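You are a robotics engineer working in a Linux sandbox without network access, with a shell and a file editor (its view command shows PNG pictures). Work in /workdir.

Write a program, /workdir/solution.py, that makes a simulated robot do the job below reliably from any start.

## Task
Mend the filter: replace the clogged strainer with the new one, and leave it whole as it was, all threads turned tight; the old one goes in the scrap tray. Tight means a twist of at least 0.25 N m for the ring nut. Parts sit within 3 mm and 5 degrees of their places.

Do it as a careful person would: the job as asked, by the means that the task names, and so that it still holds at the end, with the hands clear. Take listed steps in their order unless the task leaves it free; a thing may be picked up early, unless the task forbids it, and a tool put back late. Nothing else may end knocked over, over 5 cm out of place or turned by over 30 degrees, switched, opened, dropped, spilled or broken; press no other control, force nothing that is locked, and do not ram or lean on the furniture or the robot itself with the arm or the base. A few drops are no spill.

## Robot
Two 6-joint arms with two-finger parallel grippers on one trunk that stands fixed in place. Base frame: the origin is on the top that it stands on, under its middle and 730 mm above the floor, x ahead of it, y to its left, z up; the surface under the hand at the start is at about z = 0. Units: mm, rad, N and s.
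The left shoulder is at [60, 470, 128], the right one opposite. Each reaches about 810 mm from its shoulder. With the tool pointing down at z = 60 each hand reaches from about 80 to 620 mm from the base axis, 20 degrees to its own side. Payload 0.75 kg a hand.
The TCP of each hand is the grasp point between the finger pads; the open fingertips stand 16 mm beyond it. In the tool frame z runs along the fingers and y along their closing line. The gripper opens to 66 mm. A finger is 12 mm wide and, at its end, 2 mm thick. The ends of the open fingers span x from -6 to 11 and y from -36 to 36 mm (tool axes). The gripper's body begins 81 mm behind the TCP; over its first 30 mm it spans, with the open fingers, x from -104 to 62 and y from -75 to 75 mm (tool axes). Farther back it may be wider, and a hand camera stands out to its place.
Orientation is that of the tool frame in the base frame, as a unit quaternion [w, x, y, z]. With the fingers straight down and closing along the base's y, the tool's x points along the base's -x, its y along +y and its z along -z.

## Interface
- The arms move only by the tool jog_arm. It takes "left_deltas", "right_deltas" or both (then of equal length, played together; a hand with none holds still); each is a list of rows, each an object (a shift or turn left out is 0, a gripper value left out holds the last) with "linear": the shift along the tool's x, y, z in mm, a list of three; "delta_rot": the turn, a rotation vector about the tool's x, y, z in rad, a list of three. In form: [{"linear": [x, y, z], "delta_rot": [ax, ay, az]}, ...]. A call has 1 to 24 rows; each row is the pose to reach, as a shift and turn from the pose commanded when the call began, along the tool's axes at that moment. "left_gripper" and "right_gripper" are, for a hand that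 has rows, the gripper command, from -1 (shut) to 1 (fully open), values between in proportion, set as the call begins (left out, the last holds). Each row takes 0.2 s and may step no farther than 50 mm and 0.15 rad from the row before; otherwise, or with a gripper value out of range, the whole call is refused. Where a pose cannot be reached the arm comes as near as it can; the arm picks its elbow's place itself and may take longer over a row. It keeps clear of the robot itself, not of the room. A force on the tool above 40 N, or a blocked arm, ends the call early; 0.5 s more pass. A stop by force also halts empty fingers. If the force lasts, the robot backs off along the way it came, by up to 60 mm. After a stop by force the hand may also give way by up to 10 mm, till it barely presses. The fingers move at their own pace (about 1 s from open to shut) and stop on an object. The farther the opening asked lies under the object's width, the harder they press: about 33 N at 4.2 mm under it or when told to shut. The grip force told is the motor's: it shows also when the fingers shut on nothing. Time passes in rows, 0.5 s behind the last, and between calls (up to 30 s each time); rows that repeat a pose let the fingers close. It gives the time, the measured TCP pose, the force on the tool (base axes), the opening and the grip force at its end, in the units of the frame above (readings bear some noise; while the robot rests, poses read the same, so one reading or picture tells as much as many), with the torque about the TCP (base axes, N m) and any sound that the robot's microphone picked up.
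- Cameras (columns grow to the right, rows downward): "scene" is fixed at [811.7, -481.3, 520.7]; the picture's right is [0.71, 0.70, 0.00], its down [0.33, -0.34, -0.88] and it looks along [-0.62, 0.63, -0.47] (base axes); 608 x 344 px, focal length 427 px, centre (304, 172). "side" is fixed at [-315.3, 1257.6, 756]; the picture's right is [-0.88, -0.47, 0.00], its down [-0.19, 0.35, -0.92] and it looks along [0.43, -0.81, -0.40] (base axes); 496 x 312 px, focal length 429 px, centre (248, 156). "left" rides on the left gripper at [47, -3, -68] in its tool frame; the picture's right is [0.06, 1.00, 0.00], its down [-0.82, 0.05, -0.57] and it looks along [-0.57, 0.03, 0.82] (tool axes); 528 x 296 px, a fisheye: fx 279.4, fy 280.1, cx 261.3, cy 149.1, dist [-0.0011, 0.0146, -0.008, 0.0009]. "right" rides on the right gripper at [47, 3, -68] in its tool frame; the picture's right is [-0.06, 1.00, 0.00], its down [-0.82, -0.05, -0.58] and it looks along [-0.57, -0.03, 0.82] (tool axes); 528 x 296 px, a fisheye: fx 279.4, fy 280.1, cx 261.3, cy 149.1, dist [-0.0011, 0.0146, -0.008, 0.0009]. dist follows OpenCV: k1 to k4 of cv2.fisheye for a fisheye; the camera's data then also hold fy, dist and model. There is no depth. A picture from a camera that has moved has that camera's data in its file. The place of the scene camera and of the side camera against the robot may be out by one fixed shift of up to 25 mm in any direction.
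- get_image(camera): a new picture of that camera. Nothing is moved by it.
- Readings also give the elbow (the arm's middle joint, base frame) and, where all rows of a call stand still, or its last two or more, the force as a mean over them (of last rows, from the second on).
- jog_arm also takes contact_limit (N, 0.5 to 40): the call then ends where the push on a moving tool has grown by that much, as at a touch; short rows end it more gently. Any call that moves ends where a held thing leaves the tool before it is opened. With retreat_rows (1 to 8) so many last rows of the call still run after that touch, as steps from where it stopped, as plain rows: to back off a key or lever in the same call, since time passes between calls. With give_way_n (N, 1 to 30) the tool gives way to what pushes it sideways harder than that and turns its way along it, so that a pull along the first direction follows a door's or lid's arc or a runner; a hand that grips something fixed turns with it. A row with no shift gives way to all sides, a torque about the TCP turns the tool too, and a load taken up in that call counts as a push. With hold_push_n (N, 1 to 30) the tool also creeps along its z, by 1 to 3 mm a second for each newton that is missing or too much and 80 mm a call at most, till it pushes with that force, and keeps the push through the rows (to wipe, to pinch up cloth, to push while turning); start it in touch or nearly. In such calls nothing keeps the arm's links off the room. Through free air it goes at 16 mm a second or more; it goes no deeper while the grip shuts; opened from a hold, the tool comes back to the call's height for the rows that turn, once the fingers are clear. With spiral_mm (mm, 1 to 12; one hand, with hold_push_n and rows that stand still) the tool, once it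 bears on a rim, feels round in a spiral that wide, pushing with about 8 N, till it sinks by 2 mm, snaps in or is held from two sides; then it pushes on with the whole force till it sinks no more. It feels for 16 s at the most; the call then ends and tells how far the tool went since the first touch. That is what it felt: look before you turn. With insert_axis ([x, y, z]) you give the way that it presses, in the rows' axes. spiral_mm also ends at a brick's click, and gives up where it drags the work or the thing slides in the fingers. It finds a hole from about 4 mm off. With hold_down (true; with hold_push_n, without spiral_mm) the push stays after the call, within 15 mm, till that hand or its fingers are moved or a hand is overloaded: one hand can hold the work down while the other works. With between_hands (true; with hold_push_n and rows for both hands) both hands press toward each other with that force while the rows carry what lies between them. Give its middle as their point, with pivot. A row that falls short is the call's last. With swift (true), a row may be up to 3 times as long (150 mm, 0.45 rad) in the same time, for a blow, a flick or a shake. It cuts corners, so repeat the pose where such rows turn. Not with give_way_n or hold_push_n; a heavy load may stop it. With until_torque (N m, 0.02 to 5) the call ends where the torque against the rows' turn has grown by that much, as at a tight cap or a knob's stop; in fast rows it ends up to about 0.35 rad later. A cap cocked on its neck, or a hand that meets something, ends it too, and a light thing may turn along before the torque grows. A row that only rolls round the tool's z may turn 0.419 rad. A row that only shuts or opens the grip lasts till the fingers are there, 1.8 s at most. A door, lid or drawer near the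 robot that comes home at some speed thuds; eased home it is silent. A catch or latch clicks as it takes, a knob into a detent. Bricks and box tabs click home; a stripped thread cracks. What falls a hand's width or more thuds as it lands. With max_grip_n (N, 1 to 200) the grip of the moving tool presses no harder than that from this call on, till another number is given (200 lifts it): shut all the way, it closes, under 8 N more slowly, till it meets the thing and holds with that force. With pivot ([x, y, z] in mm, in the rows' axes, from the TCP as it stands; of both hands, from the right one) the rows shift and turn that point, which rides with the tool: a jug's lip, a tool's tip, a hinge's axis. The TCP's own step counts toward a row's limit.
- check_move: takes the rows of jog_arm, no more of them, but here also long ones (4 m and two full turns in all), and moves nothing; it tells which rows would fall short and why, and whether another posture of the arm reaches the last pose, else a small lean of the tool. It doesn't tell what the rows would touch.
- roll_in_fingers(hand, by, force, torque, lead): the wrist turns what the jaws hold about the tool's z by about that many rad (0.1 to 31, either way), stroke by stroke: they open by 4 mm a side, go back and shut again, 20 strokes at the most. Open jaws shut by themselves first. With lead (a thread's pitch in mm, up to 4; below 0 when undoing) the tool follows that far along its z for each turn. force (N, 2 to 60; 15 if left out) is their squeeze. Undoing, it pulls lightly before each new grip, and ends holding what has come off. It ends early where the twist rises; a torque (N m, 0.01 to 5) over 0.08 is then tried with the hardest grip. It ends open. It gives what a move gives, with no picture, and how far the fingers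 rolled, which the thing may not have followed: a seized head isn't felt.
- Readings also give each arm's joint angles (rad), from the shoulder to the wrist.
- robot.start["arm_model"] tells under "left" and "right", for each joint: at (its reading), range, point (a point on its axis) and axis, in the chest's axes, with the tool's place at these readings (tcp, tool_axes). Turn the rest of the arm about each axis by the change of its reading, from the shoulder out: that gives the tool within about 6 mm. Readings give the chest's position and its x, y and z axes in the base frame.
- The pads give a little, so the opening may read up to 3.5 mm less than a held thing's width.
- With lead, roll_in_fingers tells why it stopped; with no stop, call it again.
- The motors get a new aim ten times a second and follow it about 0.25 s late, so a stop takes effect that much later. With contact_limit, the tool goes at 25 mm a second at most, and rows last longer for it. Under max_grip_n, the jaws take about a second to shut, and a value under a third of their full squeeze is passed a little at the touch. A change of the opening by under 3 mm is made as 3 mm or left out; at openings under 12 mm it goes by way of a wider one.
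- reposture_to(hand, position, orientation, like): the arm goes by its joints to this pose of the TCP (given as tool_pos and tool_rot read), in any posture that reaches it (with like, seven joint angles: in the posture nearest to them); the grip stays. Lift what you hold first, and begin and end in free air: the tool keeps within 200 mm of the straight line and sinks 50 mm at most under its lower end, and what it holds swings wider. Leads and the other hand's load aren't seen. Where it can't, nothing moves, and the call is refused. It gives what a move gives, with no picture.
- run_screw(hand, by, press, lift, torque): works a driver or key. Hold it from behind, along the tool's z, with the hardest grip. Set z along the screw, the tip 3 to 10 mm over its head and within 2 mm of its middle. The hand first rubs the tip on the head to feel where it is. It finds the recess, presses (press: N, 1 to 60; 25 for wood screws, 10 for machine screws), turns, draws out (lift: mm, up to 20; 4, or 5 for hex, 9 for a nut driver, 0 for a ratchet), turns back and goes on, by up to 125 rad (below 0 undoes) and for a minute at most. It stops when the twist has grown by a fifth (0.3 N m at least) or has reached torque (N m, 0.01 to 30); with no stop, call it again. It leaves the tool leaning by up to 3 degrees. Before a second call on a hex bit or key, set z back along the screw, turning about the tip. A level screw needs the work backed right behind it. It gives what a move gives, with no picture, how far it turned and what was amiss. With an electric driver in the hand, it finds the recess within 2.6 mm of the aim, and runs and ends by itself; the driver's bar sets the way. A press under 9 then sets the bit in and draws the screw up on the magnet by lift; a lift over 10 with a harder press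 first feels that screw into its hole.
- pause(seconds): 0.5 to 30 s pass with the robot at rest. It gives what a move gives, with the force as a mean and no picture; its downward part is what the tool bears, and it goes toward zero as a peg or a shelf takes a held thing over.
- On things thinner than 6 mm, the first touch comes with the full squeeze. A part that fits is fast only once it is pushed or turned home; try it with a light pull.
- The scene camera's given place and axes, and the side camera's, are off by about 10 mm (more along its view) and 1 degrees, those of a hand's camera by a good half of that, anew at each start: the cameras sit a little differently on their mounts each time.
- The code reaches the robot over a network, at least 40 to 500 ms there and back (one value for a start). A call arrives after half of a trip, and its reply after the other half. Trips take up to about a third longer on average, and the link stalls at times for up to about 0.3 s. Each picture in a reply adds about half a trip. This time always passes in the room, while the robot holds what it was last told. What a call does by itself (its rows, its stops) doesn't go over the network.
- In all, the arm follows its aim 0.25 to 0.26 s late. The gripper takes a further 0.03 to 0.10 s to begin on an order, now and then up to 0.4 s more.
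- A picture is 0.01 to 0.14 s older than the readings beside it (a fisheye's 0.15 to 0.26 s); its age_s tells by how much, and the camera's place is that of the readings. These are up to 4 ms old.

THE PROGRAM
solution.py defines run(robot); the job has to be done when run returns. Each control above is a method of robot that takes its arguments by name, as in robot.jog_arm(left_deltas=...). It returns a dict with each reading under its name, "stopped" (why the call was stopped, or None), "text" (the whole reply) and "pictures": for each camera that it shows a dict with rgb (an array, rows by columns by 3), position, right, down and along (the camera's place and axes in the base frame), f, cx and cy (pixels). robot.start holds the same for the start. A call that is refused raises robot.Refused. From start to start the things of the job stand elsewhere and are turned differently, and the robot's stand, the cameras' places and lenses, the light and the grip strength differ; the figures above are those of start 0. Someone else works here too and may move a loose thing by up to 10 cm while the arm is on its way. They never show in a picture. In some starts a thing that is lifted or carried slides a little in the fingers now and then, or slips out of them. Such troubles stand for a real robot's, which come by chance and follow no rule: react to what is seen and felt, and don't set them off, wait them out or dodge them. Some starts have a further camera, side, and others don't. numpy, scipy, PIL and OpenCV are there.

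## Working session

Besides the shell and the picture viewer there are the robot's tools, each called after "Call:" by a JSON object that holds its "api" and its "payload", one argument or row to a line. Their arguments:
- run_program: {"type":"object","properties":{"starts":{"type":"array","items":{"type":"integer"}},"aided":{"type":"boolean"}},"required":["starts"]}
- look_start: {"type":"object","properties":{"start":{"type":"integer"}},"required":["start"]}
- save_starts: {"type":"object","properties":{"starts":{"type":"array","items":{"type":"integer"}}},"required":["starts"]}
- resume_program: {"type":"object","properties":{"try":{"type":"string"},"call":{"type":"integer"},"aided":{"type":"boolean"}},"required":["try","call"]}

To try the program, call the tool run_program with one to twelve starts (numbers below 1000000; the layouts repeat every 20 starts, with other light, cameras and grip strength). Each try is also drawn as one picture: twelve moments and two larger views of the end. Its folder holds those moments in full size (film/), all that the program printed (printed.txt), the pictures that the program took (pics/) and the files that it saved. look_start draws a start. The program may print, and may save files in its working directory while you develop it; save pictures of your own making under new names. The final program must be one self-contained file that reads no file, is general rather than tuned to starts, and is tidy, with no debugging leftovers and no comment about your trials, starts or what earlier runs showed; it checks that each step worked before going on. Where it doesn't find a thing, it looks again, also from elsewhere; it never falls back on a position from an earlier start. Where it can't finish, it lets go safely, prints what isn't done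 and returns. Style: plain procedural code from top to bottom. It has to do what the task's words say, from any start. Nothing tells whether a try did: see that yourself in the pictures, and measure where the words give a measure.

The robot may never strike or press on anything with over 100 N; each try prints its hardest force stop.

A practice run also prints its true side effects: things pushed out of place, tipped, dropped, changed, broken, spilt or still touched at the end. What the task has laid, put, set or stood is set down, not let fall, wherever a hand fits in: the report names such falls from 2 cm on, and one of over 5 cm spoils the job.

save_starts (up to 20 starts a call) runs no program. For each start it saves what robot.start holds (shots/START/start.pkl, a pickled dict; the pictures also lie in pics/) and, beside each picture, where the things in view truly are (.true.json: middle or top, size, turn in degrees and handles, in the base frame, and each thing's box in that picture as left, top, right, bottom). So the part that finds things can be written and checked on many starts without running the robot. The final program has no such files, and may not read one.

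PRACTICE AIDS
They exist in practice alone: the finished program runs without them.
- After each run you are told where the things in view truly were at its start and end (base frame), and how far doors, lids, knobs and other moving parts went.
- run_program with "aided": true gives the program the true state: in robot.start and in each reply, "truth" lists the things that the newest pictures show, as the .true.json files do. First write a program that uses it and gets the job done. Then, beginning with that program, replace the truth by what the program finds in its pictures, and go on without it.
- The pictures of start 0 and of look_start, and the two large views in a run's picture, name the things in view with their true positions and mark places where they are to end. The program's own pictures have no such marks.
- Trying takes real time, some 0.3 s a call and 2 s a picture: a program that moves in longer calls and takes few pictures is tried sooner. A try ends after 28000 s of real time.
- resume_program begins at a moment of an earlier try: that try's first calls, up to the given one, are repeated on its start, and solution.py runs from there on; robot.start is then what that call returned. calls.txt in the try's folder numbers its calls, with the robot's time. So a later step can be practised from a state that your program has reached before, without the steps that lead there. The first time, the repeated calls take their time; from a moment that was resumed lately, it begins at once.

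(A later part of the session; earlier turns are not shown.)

```bash
cd /workdir && cat src/c_vision.py
```

```text
# ---------------------------------------------------------------- matching outlines to a hand camera's picture

def project(view, points, camera=None):
    position, axes = camera or view['camera']
    c = (points - position) @ axes
    radius = np.hypot(c[..., 0], c[..., 1]) + 1e-9
    angle = np.arctan2(radius, c[..., 2])
    scale = angle * np.polyval([*view['dist'][::-1], 1], angle ** 2) / radius
    return c[..., :2] * scale[..., None] * (view['f'], view['fy']) + (view['cx'], view['cy'])


def rays(view, pixels):
    xy = (np.asarray(pixels, float) - (view['cx'], view['cy'])) / (view['f'], view['fy'])
    angle = norm(xy)
    for _ in range(5):
        angle = norm(xy) / np.polyval([*view['dist'][::-1], 1], angle ** 2)
    return np.concatenate([unit(xy) * np.sin(angle)[..., None], np.cos(angle)[..., None]], -1) @ view['camera'][1].T


def in_picture(view, pixels, margin=4):
    return ((pixels > margin) & (pixels < np.array(view['rgb'].shape[1::-1]) - 1 - margin)).all(-1)


def sample(image, pixels):
    return map_coordinates(image, [pixels[..., 1], pixels[..., 0]], order=1, mode='nearest')


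def colour_planes(rgb, white):
    scaled = rgb.astype(np.float32) / np.float32(white)
    return np.stack([scaled.mean(2), scaled[..., 0] - scaled[..., 1], scaled[..., 1] - scaled[..., 2]], -1)


def board_colour(view, solids):
    """The median colour where the board should show, or None if too little of it does."""
    rows, columns = view['rgb'].shape[:2]
    grid = np.stack(np.meshgrid(np.arange(4, columns, 8), np.arange(4, rows, 8)), -1).reshape(-1, 2)
    index, _ = first_hit(view['camera'][0], rays(view, grid), solids)
    grid = grid[np.isin(index, [i for i, s in enumerate(solids) if s['stuff'] == 'board'])]
    return np.median(view['rgb'][grid[:, 1], grid[:, 0]], 0) if len(grid) > 60 else None


def outline(view, solids, bodies, spacing=3.):
    """Points on the visible outlines of these bodies: place, pixel, outward normal, and colour weights that
    turn the step expected there into 1."""
    eye, found = view['camera'][0], []
    for i, s in enumerate(solids):
        if s['body'] not in bodies or s['stuff'] not in COLOURS or s['stuff'] == 'table':
            continue
        front = s['faces'][:, :3] @ eye + s['faces'][:, 3] > 0
        edges = s['edges'][front[s['edges'][:, 2]] != front[s['edges'][:, 3]]]
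        a, b = s['corners'][edges[:, 0]], s['corners'][edges[:, 1]]
        ends = np.r_[0, np.cumsum(norm(unit(a - eye) - unit(b - eye)) * view['f'])]
        at = np.arange(spacing / 2, ends[-1], spacing)
        k = np.searchsorted(ends, at) - 1
        points = a[k] + (b - a)[k] * ((at - ends[k]) / np.diff(ends)[k])[:, None]
        pixels = project(view, points)
        normals = unit(project(view, points + .05 * unit(b - a)[k]) - pixels)[:, ::-1] * (1, -1)
        inward = project(view, points + .002 * (s['corners'].mean(0) - points)) - pixels
        normals *= -np.sign((normals * inward).sum(1))[:, None]
        found.append(np.c_[points, pixels, normals, np.full(len(k), i)][in_picture(view, pixels)])
    points, pixels, normals, own = np.split(np.concatenate(found), [3, 5, 7], axis=1)
    own = own[:, 0].astype(int)
    (deep, _), (inside, near), (outside, depth), (beyond, _) = (
        first_hit(eye, rays(view, pixels + normals * d), solids) for d in (-2.5, -1, .7, 2.5))
    colours = np.array([COLOURS.get(s['stuff'], (np.nan,) * 3) for s in solids] + [(np.nan,) * 3])
    step = (colours[own] - colours[outside]) / COLOUR_SPREAD
    stuff = np.array([s['stuff'] for s in solids] + ['nothing'])
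    keep = ((stuff[deep] == stuff[own]) & (stuff[inside] == stuff[own]) & (stuff[outside] == stuff[beyond])
            & (abs(near - norm(points - eye)) < 8) & (depth > norm(points - eye) - 2) & (norm(step) > 1.8))
    step = step[keep]
    return points[keep], pixels[keep], normals[keep], step / COLOUR_SPREAD / norm(step)[:, None] ** 2


def contrast(planes, weights, pixels, normals, reach):
    """The weighted colour step across each outline point, for several candidate pixels a point."""
    across = normals[:, None] * reach
    return sum(weights[:, c, None] * (sample(planes[..., c], pixels - across) - sample(planes[..., c], pixels + across))
               for c in range(planes.shape[2]))


def find_edges(planes, weights, pixels, normals, reach):
    """The pixel of the best step along each normal, and its weight (0 where there is none)."""
    offsets = np.arange(-reach, reach + .01, .5)
    along = normals[:, ::-1] * (1, -1)
    steps = sum(contrast(planes, weights, (pixels + along * d)[:, None] + normals[:, None] * offsets[:, None], normals, 1.)
                for d in (-1, 0, 1)) / 3
    k = np.clip((steps * (1 - .3 * (offsets / reach) ** 2)).argmax(1), 1, len(offsets) - 2)
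    before, peak, after = (steps[np.arange(len(k)), k + d] for d in (-1, 0, 1))
    shift = offsets[k] + np.clip(.25 * (before - after) / np.minimum(before - 2 * peak + after, -1e-6), -.5, .5)
    clear = (peak > .12) & (peak > np.maximum(before, after) - .01)
    return pixels + normals * shift[:, None], clear * np.minimum(2 * peak, 1)


def align(view, planes, outline_at, pose, prior, covariance, reaches):
    """Nudge a pose until its outline lies on the picture's edges.  outline_at(pose) gives the outline and a
    function from poses to its pixels.  Returns the pose, the information that the picture holds on it, and
    the number and share of the outline points that agree."""
    stiffness = np.linalg.inv(covariance)
    for reach in reaches:
        pixels_at, normals, weights = outline_at(pose)
        if len(normals) < 8:
            return pose, np.zeros((6, 6)), 0, 0.
        edges, strength = find_edges(planes, weights, pixels_at(pose), normals, reach)
        for _ in range(4):
            miss = ((pixels_at(pose) - edges) * normals).sum(1)
            slope = np.stack([((pixels_at(nudged(pose, d)) - edges) * normals).sum(1) - miss
                              for d in np.eye(6) * 1e-4], 1) / 1e-4
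            weighted = slope.T * strength / (1 + (5 * miss / reach) ** 2)
            information = weighted @ slope
            pose = nudged(pose, -np.linalg.solve(information + stiffness,
                                                 weighted @ miss + stiffness @ difference(pose, prior)))
    agree = (abs(miss) < 1.2) & (strength > 0)
    return pose, information, int(agree.sum()), float(agree.mean())


def best_of(planes, pixels, normals, weights, blur):
    """Score candidate placements of an outline (pixels: point, candidate, 2) against the blurred picture."""
    steps = contrast(cv2.GaussianBlur(planes, (0, 0), blur).reshape(planes.shape), weights, pixels, normals, 1.5 * blur)
    return np.clip(steps, -.3, .5).mean(0)


def grid_of(*axes):
    return np.stack(np.meshgrid(*axes), -1).reshape(-1, len(axes))


def guess_job(view):
    """The job frame, roughly, in the frame of the view's camera pose, and the board's colour."""
    pixels = project(view, box(np.arange(220, 440, 10), np.arange(-200, 200, 10), (BOARD_Z,)))
    pixels = pixels[in_picture(view, pixels)].astype(int)
    colours = view['rgb'][pixels[:, 1], pixels[:, 0]]
    white = np.median(colours[colours.mean(1) > np.percentile(colours.mean(1), 30)], 0)
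    planes = cv2.GaussianBlur(colour_planes(view['rgb'], white), (0, 0), 1.5)
    points, colours = (np.array(column, float) for column in zip(*LANDMARKS))
    places, trials = grid_of(np.arange(100, 560, 4.), np.arange(-300, 300, 4.), [0]), []
    for yaw in np.arange(-.6, .61, .1):
        pixels = project(view, places[:, None] + points @ turn_z(yaw).T)
        seen = np.stack([sample(planes[..., c], pixels) for c in range(3)], -1)
        scores = (likeness(seen, colours) * in_picture(view, pixels)).mean(1)
        trials.append((scores.max(), (places[scores.argmax()], turn_z(yaw))))
    return max(trials, key=lambda t: t[0])[1], white


def match_fingers(view, width, mount, covariance):
    """The camera's pose in the tool frame, from the outline of the empty fingers."""
    spans = np.r_[np.linspace(.2, .8, 6), np.linspace(0, .92, 24), np.linspace(.05, 1, 24)][:, None]
    edges = FINGER_EDGES[np.repeat([0, 1, 2], [6, 24, 24])] + (0, width / 2, 0)
    points, along = edges[:, 0] + (edges[:, 1] - edges[:, 0]) * spans, unit(edges[:, 1] - edges[:, 0])
    points, along = np.r_[points, points * (1, -1, 1)], np.r_[along, along * (1, -1, 1)]
    grey = cv2.GaussianBlur(view['rgb'].astype(np.float32).mean(2), (0, 0), .7)[..., None] / -80

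    def outline_at(pose):
        pixels = project(view, points, pose)
        normals = unit(project(view, points + .05 * along, pose) - pixels)[:, ::-1] * (-1, 1)
        normals *= np.repeat(SIDES[::-1], len(spans))[:, None]
        seen = in_picture(view, pixels)
        return lambda other: project(view, points[seen], other), normals[seen], np.ones((seen.sum(), 1))

    start = mount
    if np.trace(covariance[:3, :3]) > 4:
        pixels_at, normals, weights = outline_at(mount)
        shifts = grid_of(np.arange(-12, 12.1), np.arange(-12, 12.1), np.arange(-20, 20.1, 2)) @ mount[1].T
        pixels = np.stack([pixels_at((mount[0] + shift, mount[1])) for shift in shifts], 1)
        start = mount[0] + shifts[best_of(grey, pixels, normals, weights, 2.).argmax()], mount[1]
    return align(view, grey, outline_at, start, mount, covariance, (8, 5, 3, 2.5))


def match_camera(view, world, carried, covariance):
    """The camera's pose in the job frame, from the board and the filter head.  carried(camera) gives the
    solids that move with the camera."""
    prior = start = view['camera']

    def outline_at(camera, spacing=3.):
        points, _, normals, weights = outline(dict(view, camera=camera), world + carried(camera), ('board', 'head'), spacing)
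        return lambda other: project(view, points, other), normals, weights

    reaches = (5, 3, 2.5)
    if np.sqrt(np.trace(covariance[3:, 3:]) + np.trace(covariance[:3, :3]) / 200 ** 2) > .012:
        pixels_at, normals, weights = outline_at(prior, 5.)
        if len(normals) < 20:
            return prior, np.zeros((6, 6)), 0, 0.
        shifts, trials = grid_of(np.arange(-45, 46, 3.), np.arange(-45, 46, 3.)), []
        for roll in np.arange(-.15, .16, .05):
            rolled = nudged(prior, np.r_[0, 0, 0, prior[1][:, 2] * roll])
            scores = best_of(view['planes'], pixels_at(rolled)[:, None] + shifts, normals, weights, 2.)
            du, dv = shifts[scores.argmax()] / view['f']
            trials.append((scores.max(), nudged(rolled, np.r_[0, 0, 0, prior[1] @ (dv, -du, 0)])))
        start, reaches = max(trials, key=lambda t: t[0])[1], (12, 9, 6, 4, 3, 2.5)
    return align(view, view['planes'], outline_at, start, prior, covariance, reaches)


def likeness(planes, colour):
    return np.exp(-norm((planes - colour) / (COLOUR_SPREAD + np.abs(colour) * (0, .2, .2))) ** 2 / 4)


def search_body(view, body, others):
    """For each way in which a body can rest, the few poses that best explain the colours that others do not."""
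    rows, columns = view['rgb'].shape[:2]
    pixels = grid_of(np.arange(0, columns, 4), np.arange(0, rows, 4))
    index, _ = first_hit(view['camera'][0], rays(view, pixels), others)
    colours = np.array([COLOURS.get(s['stuff'], (np.nan,) * 3) for s in others] + [(np.nan,) * 3], np.float32)
    expected = colours[index].reshape(-1, len(np.unique(pixels[:, 0])), 3).repeat(4, 0).repeat(4, 1)[:rows, :columns]
    explained = likeness(view['planes'], expected)
    gains = {stuff: np.nan_to_num(likeness(view['planes'], COLOURS[stuff]) - explained).clip(-.3) for stuff in MARKS[body]}
    places = on_floor(grid_of(np.arange(-300, 170, 4.), np.arange(-400, 400, 4.)), others)
    places = places[(norm(places - view['camera'][0]) < 450) & in_picture(view, project(view, places), -20)]

    def score(height, rot):
        seen = {stuff: project(view, places[:, None] + height * UP + points @ rot.T) for stuff, points in MARKS[body].items()}
        return np.hstack([sample(gains[stuff], pixels) * in_picture(view, pixels, 0) for stuff, pixels in seen.items()]).mean(1)

    poses = []
    for tilt, height in RESTS[body]:
        headings = np.arange(0, 2 * np.pi, np.pi / 12) if body == 'tray' or 0 < tilt < 3 else [0]
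        rots = [turn_z(heading) @ turn_y(tilt) for heading in headings]
        scores = np.array([score(height, rot) for rot in rots])
        least = max(.1, .7 * scores.max(initial=0))
        for _ in range(4):
            if scores.max(initial=0) > least:
                rot, place = np.unravel_index(scores.argmax(), scores.shape)
                poses.append((places[place] + height * UP, rots[rot]))
                scores[np.ix_([norm(rotvec(r @ rots[rot].T)) < .9 for r in rots], norm(places - places[place]) < 20)] = 0
    return poses


def match_body(view, body, guesses, doubt, others):
    """The pose near one of the guesses at which a body's outline fits a picture best, or None if none fits.
    doubt(guess) is the covariance of a guess."""
    def outline_at(pose):
        points, _, normals, weights = outline(view, others + placed(SHAPES[body], pose, body), (body,), 2.)
        local = (points - pose[0]) @ pose[1]
        return lambda other: project(view, local @ other[1].T + other[0]), normals, weights

    best, most = None, 0
    for guess in guesses:
        reach = np.clip(6 * view['f'] / norm(guess[0] - view['camera'][0]), 6, 14)
        pose, _, count, share = align(view, view['planes'], outline_at, guess, guess, doubt(guess), (reach, 6, 4, 3, 2.5))
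        if count >= 16 and share > .6 and count * share ** 2 > most:
            best, most = pose, count * share ** 2
    return best


def spread(shifts, turns, pivot=(0, 0, 0)):
    """The covariance of a pose that shifts and turns by about so much, round a point at this offset."""
    lever = np.eye(6)
    lever[:3, 3:] = np.cross(np.eye(3), pivot)
    return lever @ np.diag(np.maximum(np.r_[shifts, turns], [1e-2] * 3 + [1e-4] * 3) ** 2) @ lever.T
```

```bash
cd /workdir && cat src/d_arm.py
```

```text
# ---------------------------------------------------------------- the arms

SHOULDERS = {'left': np.array([60., 470., 128.]), 'right': np.array([60., -470., 128.])}
UPPER_ARM, FOREARM, HAND = 305.94, 300., 199.7
OPEN = 66.
STIFFNESS = np.array([43., 265., 227., 10.5, 37., 10.4])    # of the joints, N m / rad

# The calibration of an arm: its joints' offsets, a nudge of its camera's mount, a nudge of its base.
JOINTS, MOUNT, BASE = slice(0, 6), slice(6, 12), slice(12, 18)
CALIBRATION_SPREAD = np.r_[.025, .015, .015, .06, .04, .06, [6.] * 3, [.009] * 3, 15, 15, 3, .007, .007, .03]
CALIBRATION_DRIFT = np.r_[[0.] * 12, [.2] * 3, [.0005] * 3]


def forward(name, q):
    waist = turn_z(q[0])
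    fore = waist @ turn_y(q[1] + q[2])
    rot = fore @ turn_z(q[3]) @ turn_y(q[4]) @ turn_z(q[5])
    return SHOULDERS[name] + (waist @ turn_y(q[1]))[:, 2] * UPPER_ARM + fore[:, 2] * FOREARM + rot[:, 2] * HAND, rot


def backward(name, pose):
    """The joint angles for a tool pose; the elbow's is 0 where the arm is straight."""
    wrist = pose[0] - HAND * pose[1][:, 2] - SHOULDERS[name]
    span = min(max(norm(wrist), 10), UPPER_ARM + FOREARM - 1e-3)
    waist, slope = np.arctan2(wrist[1], wrist[0]), np.arctan2(norm(wrist[:2]), wrist[2])
    upper = np.arccos((UPPER_ARM ** 2 + span ** 2 - FOREARM ** 2) / (2 * UPPER_ARM * span))
    fore = np.arccos((FOREARM ** 2 + span ** 2 - UPPER_ARM ** 2) / (2 * FOREARM * span))
    hand = (turn_z(waist) @ turn_y(slope + fore)).T @ pose[1]
    return np.array([waist, slope - upper, upper + fore, np.arctan2(hand[1, 2], hand[0, 2]),
                     np.arctan2(norm(hand[:2, 2]), hand[2, 2]), np.arctan2(hand[2, 1], -hand[2, 0])])


def sag(q):
    """How far each joint hangs beyond its command under the arm's weight."""
    fore = 1.9 * np.sin(q[1] + q[2])
    return np.array([0, 4.4 * np.sin(q[1]) + .84 * np.cos(q[1]) + fore, fore, 0, 0, 0]) / STIFFNESS


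def friction(q):
    """How far each joint's command must lead it before it moves."""
    return np.array([.0023, .0034, .0027, .0015, .0035, .002]) + .55 * abs(sag(q))


def at_ease(arm):
    """The command under which the arm stays where it is and presses on nothing."""
    return arm['q'] - sag(arm['q'])


def forget_calibration(arm):
    arm.update(base=upright(0, 0, 0), calibration=np.zeros(18), covariance=np.diag(CALIBRATION_SPREAD ** 2))


def new_arm(robot, name):
    """The state of an arm.  held maps the part in its fingers to that part's pose in the tool frame."""
    arm = dict(robot=robot, name=name, white=None, held={})
    forget_calibration(arm)
    read(arm, robot.start)
    arm['command'] = at_ease(arm)
    return arm


def read(arm, reply):
    name = arm['name']
    rot = Rotation.from_quat(np.roll(reply[name + '_tool_rot'], -1)).as_matrix()
    arm.update(q=backward(name, (np.array(reply[name + '_tool_pos']), rot)), width=reply[name + '_width'],
               support=reply[name + '_wrist_force'][2])


def base_pose(arm, calibration):
    """The robot's base frame in the job frame."""
    return chain(nudged(upright(0, 0, 0), calibration[BASE]), arm['base'])


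def tool_pose(arm, q=None, calibration=None):
    """Where the tool truly is, in the job frame."""
    calibration = arm['calibration'] if calibration is None else calibration
    return chain(base_pose(arm, calibration), forward(arm['name'], (arm['q'] if q is None else q) + calibration[JOINTS]))


def mount_pose(arm, calibration):
    return nudged(MOUNTS[arm['name']], calibration[MOUNT])


def camera_pose(arm, calibration):
    return chain(tool_pose(arm, calibration=calibration), mount_pose(arm, calibration))


def joints_for(arm, pose):
    calibration = arm['calibration']
    return backward(arm['name'], chain(inverse(base_pose(arm, calibration)), pose)) - calibration[JOINTS]


def shoulder_of(arm):
    return chain(base_pose(arm, arm['calibration']), (SHOULDERS[arm['name']], LEVEL))[0]


def heading_to(arm, point):
    return np.arctan2(*(point - shoulder_of(arm))[1::-1])


def within_limits(q, spare):
    """Whether the joints are inside their ranges by this much; a nearly straight elbow needs more."""
    return (.15 + 5 * spare < q[2] < 2.62 - spare and abs(q[3]) < 1.25 - spare
            and .25 + spare < q[4] < 2.16 - spare and abs(q[5]) < 3.02 - spare)


def reachable(arm, pose, spare=.03):
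    return within_limits(joints_for(arm, pose), spare)


def jacobian(arm):
    here = tool_pose(arm)
    return np.stack([difference(tool_pose(arm, arm['q'] + d), here) for d in np.eye(6) * 1e-6], 1) / 1e-6


def pin_command(arm):
    """Rows are relative to the last command, which is not told; this gives the arm one that is known."""
    arm['command'] = at_ease(arm)
    position, rot = forward(arm['name'], arm['command'])
    read(arm, arm['robot'].reposture_to(hand=arm['name'], position=position.tolist(),
                                        orientation=np.roll(Rotation.from_matrix(rot).as_quat(), 1).tolist()))


def strain(arm):
    """How many mm the command lies from the one at ease; friction alone makes this up to 12."""
    return norm(forward(arm['name'], arm['command'])[0] - forward(arm['name'], at_ease(arm))[0])


def send(arm, commands, opening=None, **options):
    """Run rows that are given as joint commands.  Returns why they were stopped, if they were."""
    name = arm['name']
    if opening is not None:
        options[name + '_gripper'] = float(np.clip(2 * opening / OPEN - 1, -1, 1))
    for first in range(0, len(commands), 24):
        origin, rows = inverse(forward(name, arm['command'])), commands[first:first + 24]
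        steps = [chain(origin, forward(name, command)) for command in rows]
        options[name + '_deltas'] = [dict(linear=shift.tolist(), delta_rot=rotvec(rot).tolist()) for shift, rot in steps]
        reply = arm['robot'].jog_arm(**options)
        read(arm, reply)
        arm['command'] = rows[-1]
        if reply['stopped'] or strain(arm) > 32:
            pin_command(arm)
            return reply['stopped'] or 'it is blocked'
    return None


def follow(arm, path, still=1, **options):
    """Take the joints along a path, each with its command leading by its friction.  In a single step, a joint
    that is already pulled the right way keeps its lead."""
    leads, anchor, commands = (arm['command'] - at_ease(arm)) / friction(arm['q']), arm['q'], []
    for q in path:
        ways = np.sign(q - anchor) * (abs(q - anchor) > .0006)
        anchor = np.where(ways, q, anchor)
        leads = np.where(ways * (leads * ways < .85 if len(path) == 1 else 1), .85 * ways, leads)
        commands.append(q - sag(q) + leads * friction(q))
    stopped = send(arm, commands + commands[-1:] * still, **options)
    if arm['held'] and (arm['width'] < 8 or 'left the tool' in (stopped or '')):
        raise Dropped(f"a part has left the {arm['name']} hand")
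    if stopped:
        raise Trouble(f"the {arm['name']} hand was stopped: {stopped}")


def straight_path(arm, start, goal, pace=25.):
    """Joint angles from the given ones on the straight line to a pose, a row each, slow at both ends."""
    here, end = tool_pose(arm, start), joints_for(arm, goal)
    turning = max(norm(rotvec(goal[1] @ here[1].T)), abs(end[5] - start[5]))
    rows = int(np.ceil(1.6 * max(norm(goal[0] - here[0]) / pace, turning / .12, .1)))
    shares = (1 - np.cos(np.pi * np.arange(1, rows + 1) / rows)) / 2
    return [joints_for(arm, (here[0] + s * (goal[0] - here[0]), tool_pose(arm, start + s * (end - start))[1]))
            for s in shares]


def move(arm, goal, **options):
    if not reachable(arm, goal, .01):
        raise Trouble(f"the {arm['name']} hand cannot reach {goal[0].round()}")
    follow(arm, straight_path(arm, arm['q'], goal), still=2, **options)


def clearance(arm, poses, solids, width=OPEN):
    """The least gap between the solids and the hand, with what it holds, at these poses."""
    points = np.concatenate([hand_points(width)] + [s['corners'][::3] for s in scene_solids(arm['held'])])
    return gap(np.concatenate([points @ rot.T + position for position, rot in poses]), solids)


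def travel(arm, job, goal, **options):
    """Go to a pose, straight or over whatever is in the way."""
    here, solids = tool_pose(arm), scene_solids(job)
    width = max(arm['width'], options.get('opening', 0))
    least = min(18., clearance(arm, [here, goal], solids, width) - 1)
    for height in range(0, 320, 20):
        stops = [raised(pose, height - pose[0][2]) for pose in (here, goal) if height > pose[0][2] + 5] + [goal]
        path = [arm['q']]
        for stop in stops:
            path += straight_path(arm, path[-1], stop)
            path.append(path[-1])
        if (all(within_limits(q, 0) for q in path[3:])
                and clearance(arm, [tool_pose(arm, q) for q in path], solids, width) > least):
            return follow(arm, path[1:], **options)
    raise Trouble(f"the {arm['name']} hand has no clear way to {goal[0].round()}")


def trim(arm, shift):
    """The joint changes for a small shift by waist, shoulder and elbow; the wrist's joints move in jumps."""
    return np.r_[np.linalg.solve(jacobian(arm)[:3, :3], shift), 0, 0, 0]


def settle(arm, position, within=.6, height_within=1.5):
    """Correct the last millimetres, unless something is in the way."""
    stuck = np.zeros(6)
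    for _ in range(10):
        miss = position - tool_pose(arm)[0]
        if norm(miss[:2]) < within and abs(miss[2]) < height_within or strain(arm) > 18:
            return
        change, before = trim(arm, miss), arm['q']
        change *= abs(change) > np.array([within / 1200, height_within / 900, within / 600, 1, 1, 1])
        follow(arm, [before + change + .15 * friction(before) * (stuck * change > 0) * stuck], still=0)
        stuck = np.sign(change) * ((arm['q'] - before) * change < .3 * change ** 2)


def set_fingers(arm, opening):
    send(arm, [at_ease(arm)] * 5, opening)
    return arm['width']


# ---------------------------------------------------------------- looking and calibrating

def update_calibration(arm, pose_of, match):
    """One step of a Kalman filter.  pose_of(calibration) predicts a pose; match(pose, covariance) finds it in
    a picture.  Returns the number and share of agreeing outline points."""
    calibration, covariance = arm['calibration'], arm['covariance']
    predicted = pose_of(calibration)
    slope = np.stack([difference(pose_of(calibration + d), predicted) for d in np.eye(18) * 1e-5], 1) / 1e-5
    doubt = slope @ covariance @ slope.T + spread([.1] * 3, [.001] * 3)
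    pose, information, count, share = match(predicted, doubt)
    if count >= 40 and share > .55:
        gain = covariance @ slope.T @ np.linalg.inv(doubt)
        left = np.linalg.inv(np.linalg.inv(doubt) + information)
        arm['calibration'] = calibration + gain @ difference(pose, predicted)
        arm['covariance'] = covariance - gain @ (doubt - left) @ gain.T
        return True
    return False


def snap(arm):
    picture = arm['robot'].get_image(camera=arm['name'])['pictures'][arm['name']]
    return dict(picture, camera=camera_pose(arm, arm['calibration']))


def calibrate_mount(arm, view):
    found = update_calibration(arm, lambda calibration: mount_pose(arm, calibration),
                               lambda pose, doubt: match_fingers(view, arm['width'], pose, doubt))
    view['camera'] = camera_pose(arm, arm['calibration'])
    return found


def hand_solids(arm, camera):
    """The fingers and what they hold, for a pose of the camera."""
    tool = chain(camera, inverse(mount_pose(arm, arm['calibration'])))
    held = {body: chain(tool, pose) for body, pose in arm['held'].items()}
    return finger_solids(tool, arm['width']) + scene_solids(held)


def look(arm, job, view=None):
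    """Take a picture and correct the arm's calibration by it.  view['placed'] tells whether that worked."""
    view = view or snap(arm)
    world = scene_solids(job)
    white = board_colour(view, world + hand_solids(arm, view['camera']))
    arm['white'] = arm['white'] if white is None else white
    view['planes'] = cv2.GaussianBlur(colour_planes(view['rgb'], arm['white']), (0, 0), .7)
    arm['covariance'] = arm['covariance'] + np.diag(CALIBRATION_DRIFT ** 2)
    view['placed'] = update_calibration(
        arm, lambda calibration: camera_pose(arm, calibration),
        lambda pose, doubt: match_camera(view, world, lambda camera: hand_solids(arm, camera), doubt))
    view['camera'] = camera_pose(arm, arm['calibration'])
    return view
```

```bash
cd /workdir && cat src/e_find.py src/f_carry.py
```

```text
# ---------------------------------------------------------------- finding the things

EYE, SIGHT = np.array([47., 0, -68]), np.array([-.375, 0, .927])  # the camera's clear line of sight, tool frame
LOOKOUTS = [(0, 160), (0, -160), (-90, 0), (90, 40), (-130, 220), (-130, -220), (80, 250), (80, -250), (-220, 0)]


def without(job, body):
    return {name: pose for name, pose in job.items() if name != body}


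def on_filter(pose):
    return norm(pose[0][:2]) < 15 and pose[0][2] > 45


def tilt_of(pose):
    return np.arccos(np.clip(pose[1][2, 2], -1, 1))


def standing(pose):
    return tilt_of(pose) < .37


def by_distance(arms, point):
    return sorted(arms.values(), key=lambda arm: norm(shoulder_of(arm)[:2] - point[:2]))


def gaze_pose(arm, point, distance, lean=.26, swing=0.):
    rot = hand_rot(heading_to(arm, point) + swing, lean)
    return point - rot @ (EYE + distance * SIGHT), rot


def gaze(arm, job, point, distance):
    """Point the camera at a place from about this far; False if the arm cannot."""
    solids = scene_solids(job)
    for farther, lean in grid_of([0, 50, 100], [.15, .3, .45, .6]):
        pose = gaze_pose(arm, point, distance + farther, lean)
        if reachable(arm, pose, .05) and clearance(arm, [pose], solids) > 25:
            travel(arm, job, pose, **({} if arm['held'] else dict(opening=OPEN)))
            return True
    return False


def rest(arm, job):
    point = chain(base_pose(arm, arm['calibration']), upright(*SHOULDERS[arm['name']] * (4, .8, 2)))[0]
    if norm(tool_pose(arm)[0] - point) > 40:
        travel(arm, job, (point, hand_rot(heading_to(arm, point))))


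def bring_in(arms, arm, job):
    """Make room for this arm."""
    for other in arms.values():
        if other is not arm:
            rest(other, job)


def find_filter(arm, job):
    """Place the robot's base in the job frame, from one arm's first picture of the filter."""
    for aim in ((330, 0, 50), (280, 80, 50), (350, -90, 50), (400, 80, 50)):
        arm['base'] = upright(0, 0, 0)
        move(arm, gaze_pose(arm, np.array(aim, float), 370), opening=OPEN)
        view = snap(arm)
        calibrate_mount(arm, view)
        frame, arm['white'] = guess_job(view)
        arm['base'] = inverse(frame)
        arm['covariance'][BASE, BASE] = np.diag(CALIBRATION_SPREAD[BASE] * (4, 4, 1, 1, 1, 3)) ** 2
        view['camera'] = camera_pose(arm, arm['calibration'])
        if look(arm, job, view)['placed']:
            return
    raise Trouble('the filter was not found')


def calibrate(arm, job):
    """Look at the filter from several sides, with the fingers at two openings, until two pictures have fitted."""
    fitted = 0
    for distance, swing, opening in ((330, 0, OPEN), (250, .4, 36), (290, -.4, OPEN), (330, .2, 46), (260, 0, OPEN)):
        travel(arm, job, gaze_pose(arm, 50 * UP, distance, .3, swing), opening=opening)
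        view = snap(arm)
        fitted += calibrate_mount(arm, view) & look(arm, job, view)['placed']
        if fitted == 2:
            return
    raise Trouble(f"the {arm['name']} hand's pictures do not fit the filter")


def doubt_about(pose):
    """On the filter a part may sit high or askew; elsewhere it may be shifted and turned."""
    return spread((1, 1, 4), (.03, .03, 0)) if on_filter(pose) else spread((5, 5, 1.5), (0, 0, .15))


def spot(arm, job, body, view, anywhere=False):
    """Find a thing in a picture, near its noted pose or anywhere, and note the pose at which it is."""
    others = scene_solids(without(job, body)) + hand_solids(arm, view['camera'])
    guesses = search_body(view, body, others) if anywhere else [job[body]]
    if anywhere and body in SEATS and not (body == 'new' and on_filter(job['old'])):
        guesses += [upright(0, 0, SEATS[body] + high) for high in (0, 7, 14)]
    pose = match_body(view, body, guesses, doubt_about, others)
    if pose is not None:
        job[body] = pose
    return pose is not None


def find(arms, job, body, near):
    """Look for a thing place by place, beginning near a point, and make sure of it by a closer look."""
    places = [near[:2]] + sorted(LOOKOUTS, key=lambda place: norm(place - near[:2]))
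    for choice in (0, -1):
        for place in places:
            arm = next((arm for arm in arms.values() if arm['held']), by_distance(arms, place)[choice])
            bring_in(arms, arm, job)
            if (gaze(arm, job, np.r_[place, 40.], 300) and spot(arm, job, body, look(arm, job), True)
                    and gaze(arm, job, job[body][0] + 20 * job[body][1][:, 2], 220)
                    and spot(arm, job, body, look(arm, job), True)):
                return
    raise Trouble(f'the {NAMES[body]} was not found')


def survey(arms, job):
    left, right = arms['left'], arms['right']
    for arm in arms.values():
        forget_calibration(arm)
        pin_command(arm)
    rest(right, dict(board=upright(0, 0, 0)))
    find_filter(left, job)
    right['base'] = base_pose(left, left['calibration'])
    calibrate(left, job)
    rest(left, job)
    calibrate(right, job)
    find(arms, job, 'tray', np.array([0, -160]))
    find(arms, job, 'new', np.array([0, 160]))


# ---------------------------------------------------------------- taking and setting down

PINCH = np.array([2., 0, 10])   # the point between the pads that goes on a part's axis
PARTS = ('bowl', 'cap', 'old', 'new')                # from the filter's top down
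LIFTS = dict(bowl=105, cap=28, old=40, new=40)       # how far each must rise to come well clear
SLIDES = dict(bowl=50, cap=9, old=23, new=23)        # how far each can slide before it leaves the fingers
OPENINGS = dict(bowl=OPEN, cap=50, old=54, new=54)
LEANS = np.radians(np.r_[10:55:5, 5:-55:-5])
SWINGS = [0] + [side * swing for swing in (.3, .6, .9, 1.3, 1.8, 2.3, 2.7) for side in (1, -1)]


def pinch_on(body, pose):
    """The height on a part at which it is gripped, and its width there.  An overturned cap is taken by its disc."""
    return dict(bowl=(47, 43), cap=(21, 16) if pose[1][2, 2] > 0 else (10, 32), old=(38, 30), new=(38, 30))[body]


def hanging(body, pose):
    """The pose of a part that is held but not yet lifted: the ring nut sinks onto the bowl's flange."""
    sunk = 0 if body != 'bowl' else SEATS['bowl'] - NUT_TIGHT_Z if on_filter(pose) else 10 if standing(pose) else 3
    return chain(pose, upright(0, 0, -sunk))


def hold_at(height, lean):
    """The pose in the tool frame of a part that is gripped at this height and this lean to its axis."""
    rot = hand_rot(0, lean).T
    return PINCH - rot[:, 2] * height, rot


def grasp_pose(body, pose, hold):
    """The tool pose at which a part so held rests at this pose."""
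    return chain(hanging(body, pose), inverse(hold))


def centred(hold):
    """The nearest hold that two pads allow."""
    return hold[0] * (1, 0, 1), turn_y(np.arctan2(hold[1][0, 2], hold[1][2, 2]))


def spins(arm, pose):
    """A round part's pose, turned about its own axis in the ways that keep the fingers closing level."""
    foot, axis = pose[0], pose[1][:, 2]
    if abs(axis[2]) > .93:
        return [(foot, turn_z(heading_to(arm, foot) + swing) @ turn_y(np.pi * (axis[2] < 0))) for swing in SWINGS]
    rot = turn_z(np.arctan2(axis[1], axis[0])) @ turn_y(tilt_of(pose))
    return [(foot, rot), (foot, rot @ turn_z(np.pi))]


def viewpoint(pose, distance):
    """A tool pose drawn back so that what was between the fingers stays in view."""
    return chain(pose, upright(.3 * distance, 0, -distance))


def roomy_spin(arm, job, body, hold, pose, spare=.03):
    """A spin of a part's pose at which the arm has room to come, hold it, and go; None if there is none."""
    lift = LIFTS[body]
    floors = scene_solids(dict(board=job['board']))
    solids = scene_solids({name: other for name, other in without(job, body).items()
                           if name != 'board' and not (on_filter(pose) and on_filter(other))})
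    best, most = None, 2
    for spin in spins(arm, pose):
        grasp = grasp_pose(body, spin, hold)
        poses = [grasp, raised(grasp, lift), backed(grasp, lift), viewpoint(grasp, lift + 20)]
        if all(reachable(arm, p, spare) for p in poses) and clearance(dict(arm, held={}), poses, floors) > 1.5:
            room = clearance(dict(arm, held={}), poses, solids, OPENINGS[body])
            if room > 15:
                return spin
            if room > most:
                best, most = spin, room + 3
    return best


def places_for(arms, job, body, aim):
    """The poses, best first, for a part with this aim: 'filter', 'tray', or a way to rest on the board.
    A lying part is laid near a shoulder, pointing away from it and with room beyond it, for there the wrist can
    turn it up farthest."""
    if aim == 'filter':
        return [upright(0, 0, SEATS[body])]
    if aim == 'tray':
        return [upright(*job['tray'][0][:2], BOARD_Z + 4)]
    solids = scene_solids(without(without(job, body), 'board'))
    feet = grid_of(np.arange(-140, 101, 40.), np.arange(-240, 241, 40.), [BOARD_Z])
    rooms = np.array([gap(foot[None] + 5 * UP, solids) for foot in feet])
    tilt, height = aim
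    if tilt < 1:
        shoulder = shoulder_of(by_distance(arms, np.zeros(2))[0])
        best = np.argsort(.05 * norm(feet) + .04 * norm(feet - shoulder) - np.minimum(rooms, 80))
        rots = [turn_z(heading) @ turn_y(tilt) for heading in np.arange(0, 6, np.pi / 4)] if tilt else [LEVEL]
        return [(feet[k] + height * UP, rot) for k in best if rooms[k] > 45 for rot in rots][:96]
    ways = np.array([(foot - shoulder_of(by_distance(arms, foot)[0])) * (1, 1, 0) for foot in feet])
    return [(feet[k] + height * UP - 30 * unit(ways[k]), turn_z(np.arctan2(ways[k, 1], ways[k, 0])) @ turn_y(tilt))
            for k in np.argsort(norm(ways)) if rooms[k] > 60 and norm(ways[k]) < 345
            and gap(feet[k] + [110 * unit(ways[k]) + 60 * UP], solids) > 85]


def arrived(job, body, aim):
    foot, rot = job[body]
    if aim == 'filter':
        return norm(foot - SEATS[body] * UP) < 3 and rot[2, 2] > .997
    return (abs(chain(inverse(job['tray']), (foot + 27 * rot[:, 2], rot))[0] - 25 * UP) < (48, 38, 12)).all()


def choose_grip(arms, job, body, aim):
    """The arm and the hold with the least lean that can take a part to its aim; None if there are none."""
    pose, places = job[body], places_for(arms, job, body, aim)
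    ends = [pose[0]] + [foot for foot, _ in places[:1]]
    tilts = [0] if standing(pose) else [side * tilt_of(pose) for side in SIDES]
    for lean in LEANS[:6] if aim in ('filter', 'tray') else LEANS:
        for arm in sorted(arms.values(), key=lambda a: max(norm((shoulder_of(a) - end)[:2]) for end in ends)):
            for hold in (hold_at(pinch_on(body, pose)[0], lean + tilt) for tilt in tilts):
                if all(any(roomy_spin(arm, job, body, hold, p, .07) for p in poses) for poses in ([pose], places)):
                    return arm, hold
    return None


def creep(arm, line, distance, push):
    """Move up or down the plumb line of a pose in short steps, to this distance above the pose, or until the hand
    has fallen behind by push mm (by less at the pose itself) or meets a firm force.  Returns the height reached."""
    height, lead = tool_pose(arm)[0][2] - line[0][2], 0.
    way = np.sign(distance - height)
    while way * (distance - height) > 1 and lead < (4.4 if way < 0 and height < 2.5 else push):
        step = 3. if height < 22 or lead else 6.
        follow(arm, [joints_for(arm, raised(line, height + way * step))], still=0)
        before, height = height, tool_pose(arm)[0][2] - line[0][2]
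        lead = lead + step - way * (height - before) if way * (height - before) < step / 2 else 0.
        if -way * arm['support'] > 12 + push or strain(arm) > 26:
            break
    return height


def release(arm, opening):
    """Take the push off, then open the fingers."""
    send(arm, [at_ease(arm)])
    arm['held'] = {}
    set_fingers(arm, opening)


def check_hold(arm, job, body):
    """Look how a part lies in the fingers: it can slide along the pads and swing about their closing line.
    Returns whether it was seen, and the picture."""
    view = look(arm, job)
    tool = tool_pose(arm)
    axes = np.kron(np.eye(2), tool[1])
    doubt = axes @ spread((3, .4, 3), (.005, .05, .005), PINCH - arm['held'][body][0]) @ axes.T
    guesses = [raised(chain(tool, arm['held'][body]), -slid) for slid in range(0, SLIDES[body] + 3, 6)]
    pose = match_body(view, body, guesses, lambda _: doubt, scene_solids(job) + finger_solids(tool, arm['width']))
    note('hold', body, guesses[0], pose)
    if pose is not None:
        arm['held'][body] = centred(chain(inverse(tool), pose))
    return pose is not None, view


def hoist(arm, job, body, spin):
    """Lift the held part straight up from a pose until it is seen to be clear.  If it sticks, or has slid farther
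    than the arm can make up for, bring it down again and return False."""
    lift = LIFTS[body]
    clear = lift - 8 if on_filter(spin) else 12
    for _ in range(3):
        line = grasp_pose(body, spin, arm['held'][body])
        if not reachable(arm, raised(line, lift), .01) or creep(arm, line, clear, 18) < clear - 2:
            break
        move(arm, raised(line, lift))
        seen, _ = check_hold(arm, job, body)
        if not on_filter(spin) or seen and grasp_pose(body, spin, arm['held'][body])[0][2] < line[0][2] + 7:
            return True
    creep(arm, line, -10, 9)
    return False


def leave(arm, job, body, spin):
    """Let go of a part that bears at this pose, and draw back to where it is in view."""
    hold = arm['held'][body]
    slid = (PINCH - hold[0]) @ hold[1][:, 2] - pinch_on(body, spin)[0]
    grasp = raised(grasp_pose(body, spin, hold), -slid)
    release(arm, OPENINGS[body])
    job[body] = spin
    move(arm, backed(grasp, LIFTS[body]))
    move(arm, viewpoint(grasp, LIFTS[body] + 20))


def approach(arm, job, body, hold):
    """Bring the open fingers round a part, looking at it on the way.  False if it is not where it was."""
    lift, seen = LIFTS[body], False
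    for distance in (lift + 20, .7 * lift):
        spin = roomy_spin(arm, job, body, hold, job[body])
        if spin is None:
            return False
        travel(arm, job, viewpoint(grasp_pose(body, spin, hold), distance), opening=OPENINGS[body])
        seen = spot(arm, job, body, look(arm, job)) or seen and on_filter(job[body])
        if not seen and not on_filter(job[body]):
            return False
    if not seen:
        return False
    spin = max(spins(arm, job[body]), key=lambda other: np.trace(other[1] @ spin[1].T))
    grasp, before = grasp_pose(body, spin, hold), job[body][0]
    move(arm, backed(grasp, 6))
    settle(arm, grasp[0])
    spot(arm, job, body, look(arm, job))
    settle(arm, grasp[0] + job[body][0] - before, 1.)
    return True


def pick(arm, job, body, hold):
    """Grip a part and lift it clear.  False if it is not where it was, the fingers miss it, or it stays behind."""
    if not approach(arm, job, body, hold):
        return False
    gripped = abs(set_fingers(arm, 0) + 1.4 - pinch_on(body, job[body])[1]) < 3.5
    pose, tool = job.pop(body), tool_pose(arm)
    arm['held'] = {body: centred(chain(inverse(tool), hanging(body, pose)))}
    spin = pose[0], tool[1] @ arm['held'][body][1]
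    if gripped and hoist(arm, job, body, spin):
        return True
    leave(arm, job, body, spin)
    return False


def lower(arm, job, body, spin):
    """Bring the held part down to a pose and let go.  If it meets something on the way, lift it again."""
    goal = grasp_pose(body, spin, arm['held'][body])
    clear, within = (LIFTS[body] - 8, .6) if on_filter(spin) else (12, 3.)
    move(arm, raised(goal, clear + 4))
    settle(arm, goal[0] + (goal[1] - tool_pose(arm)[1]) @ arm['held'][body][0] + clear * UP, within, 3.)
    height = creep(arm, goal, -10, 9)
    note('put', body, height)
    if height > (3 if on_filter(spin) else 8) and hoist(arm, job, body, spin):
        return False
    leave(arm, job, body, spin)
    return True


def put(arms, arm, job, body, aim):
    """Stand the held part at its aim or, if that fails three times, on the board."""
    for aim in (aim, aim, aim, STANDING, STANDING):
        places = places_for(arms, job, body, aim)
        spin = next(filter(None, (roomy_spin(arm, job, body, arm['held'][body], p) for p in places)), None)
        if spin is None:
            continue
        travel(arm, job, raised(grasp_pose(body, spin, arm['held'][body]), LIFTS[body]))
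        seen, view = check_hold(arm, job, body)
        if aim == 'tray' and not spot(arm, job, 'tray', view):
            find(arms, job, 'tray', job['tray'][0])
        elif (seen or aim != 'filter') and lower(arm, job, body, spin):
            return
    raise Trouble(f'the {NAMES[body]} could not be set down')


def stack(job):
    """The parts on the filter, from the top down."""
    return [body for body in PARTS if on_filter(job[body])]


def recover(arms, arm, job, body):
    """After a part has slipped out, find it again, and also what it may have hit."""
    below = on_floor(chain(tool_pose(arm), arm['held'].pop(body))[0][None], scene_solids(job))[0]
    if reachable(arm, raised(tool_pose(arm), 40)):
        move(arm, raised(tool_pose(arm), 40))
    find(arms, job, body, below)
    foot, rot = job[body]
    if body == 'new' and not standing(job[body]) and norm(foot + 55 * rot[:, 2] - below) < norm(foot - below):
        job[body] = chain(job[body], (55 * UP, turn_y(np.pi)))  # its ends look alike; it fell away from its foot
    for other in stack(job)[:1] + [name for name in PARTS if not on_filter(job[name])]:
        if other != body and norm((job[other][0] - below)[:2]) < 80:
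            find(arms, job, other, job[other][0])


def carry(arms, job, body, aim):
    """One try at taking a part to its aim.  Afterwards the job's poses tell where it is seen to be."""
    for aim in [aim] + [way for way in RESTS[body] if way[0] < tilt_of(job[body]) + .4]:
        choice = choose_grip(arms, job, body, aim)
        if choice:
            break
    else:
        raise Trouble(f'no arm can take the {NAMES[body]} where it lies')
    arm, hold = choice
    bring_in(arms, arm, job)
    try:
        if pick(arm, job, body, hold):
            put(arms, arm, job, body, aim)
            if spot(arm, job, body, look(arm, job)):
                return
        find(arms, job, body, job[body][0])
    except Dropped:
        recover(arms, arm, job, body)
```

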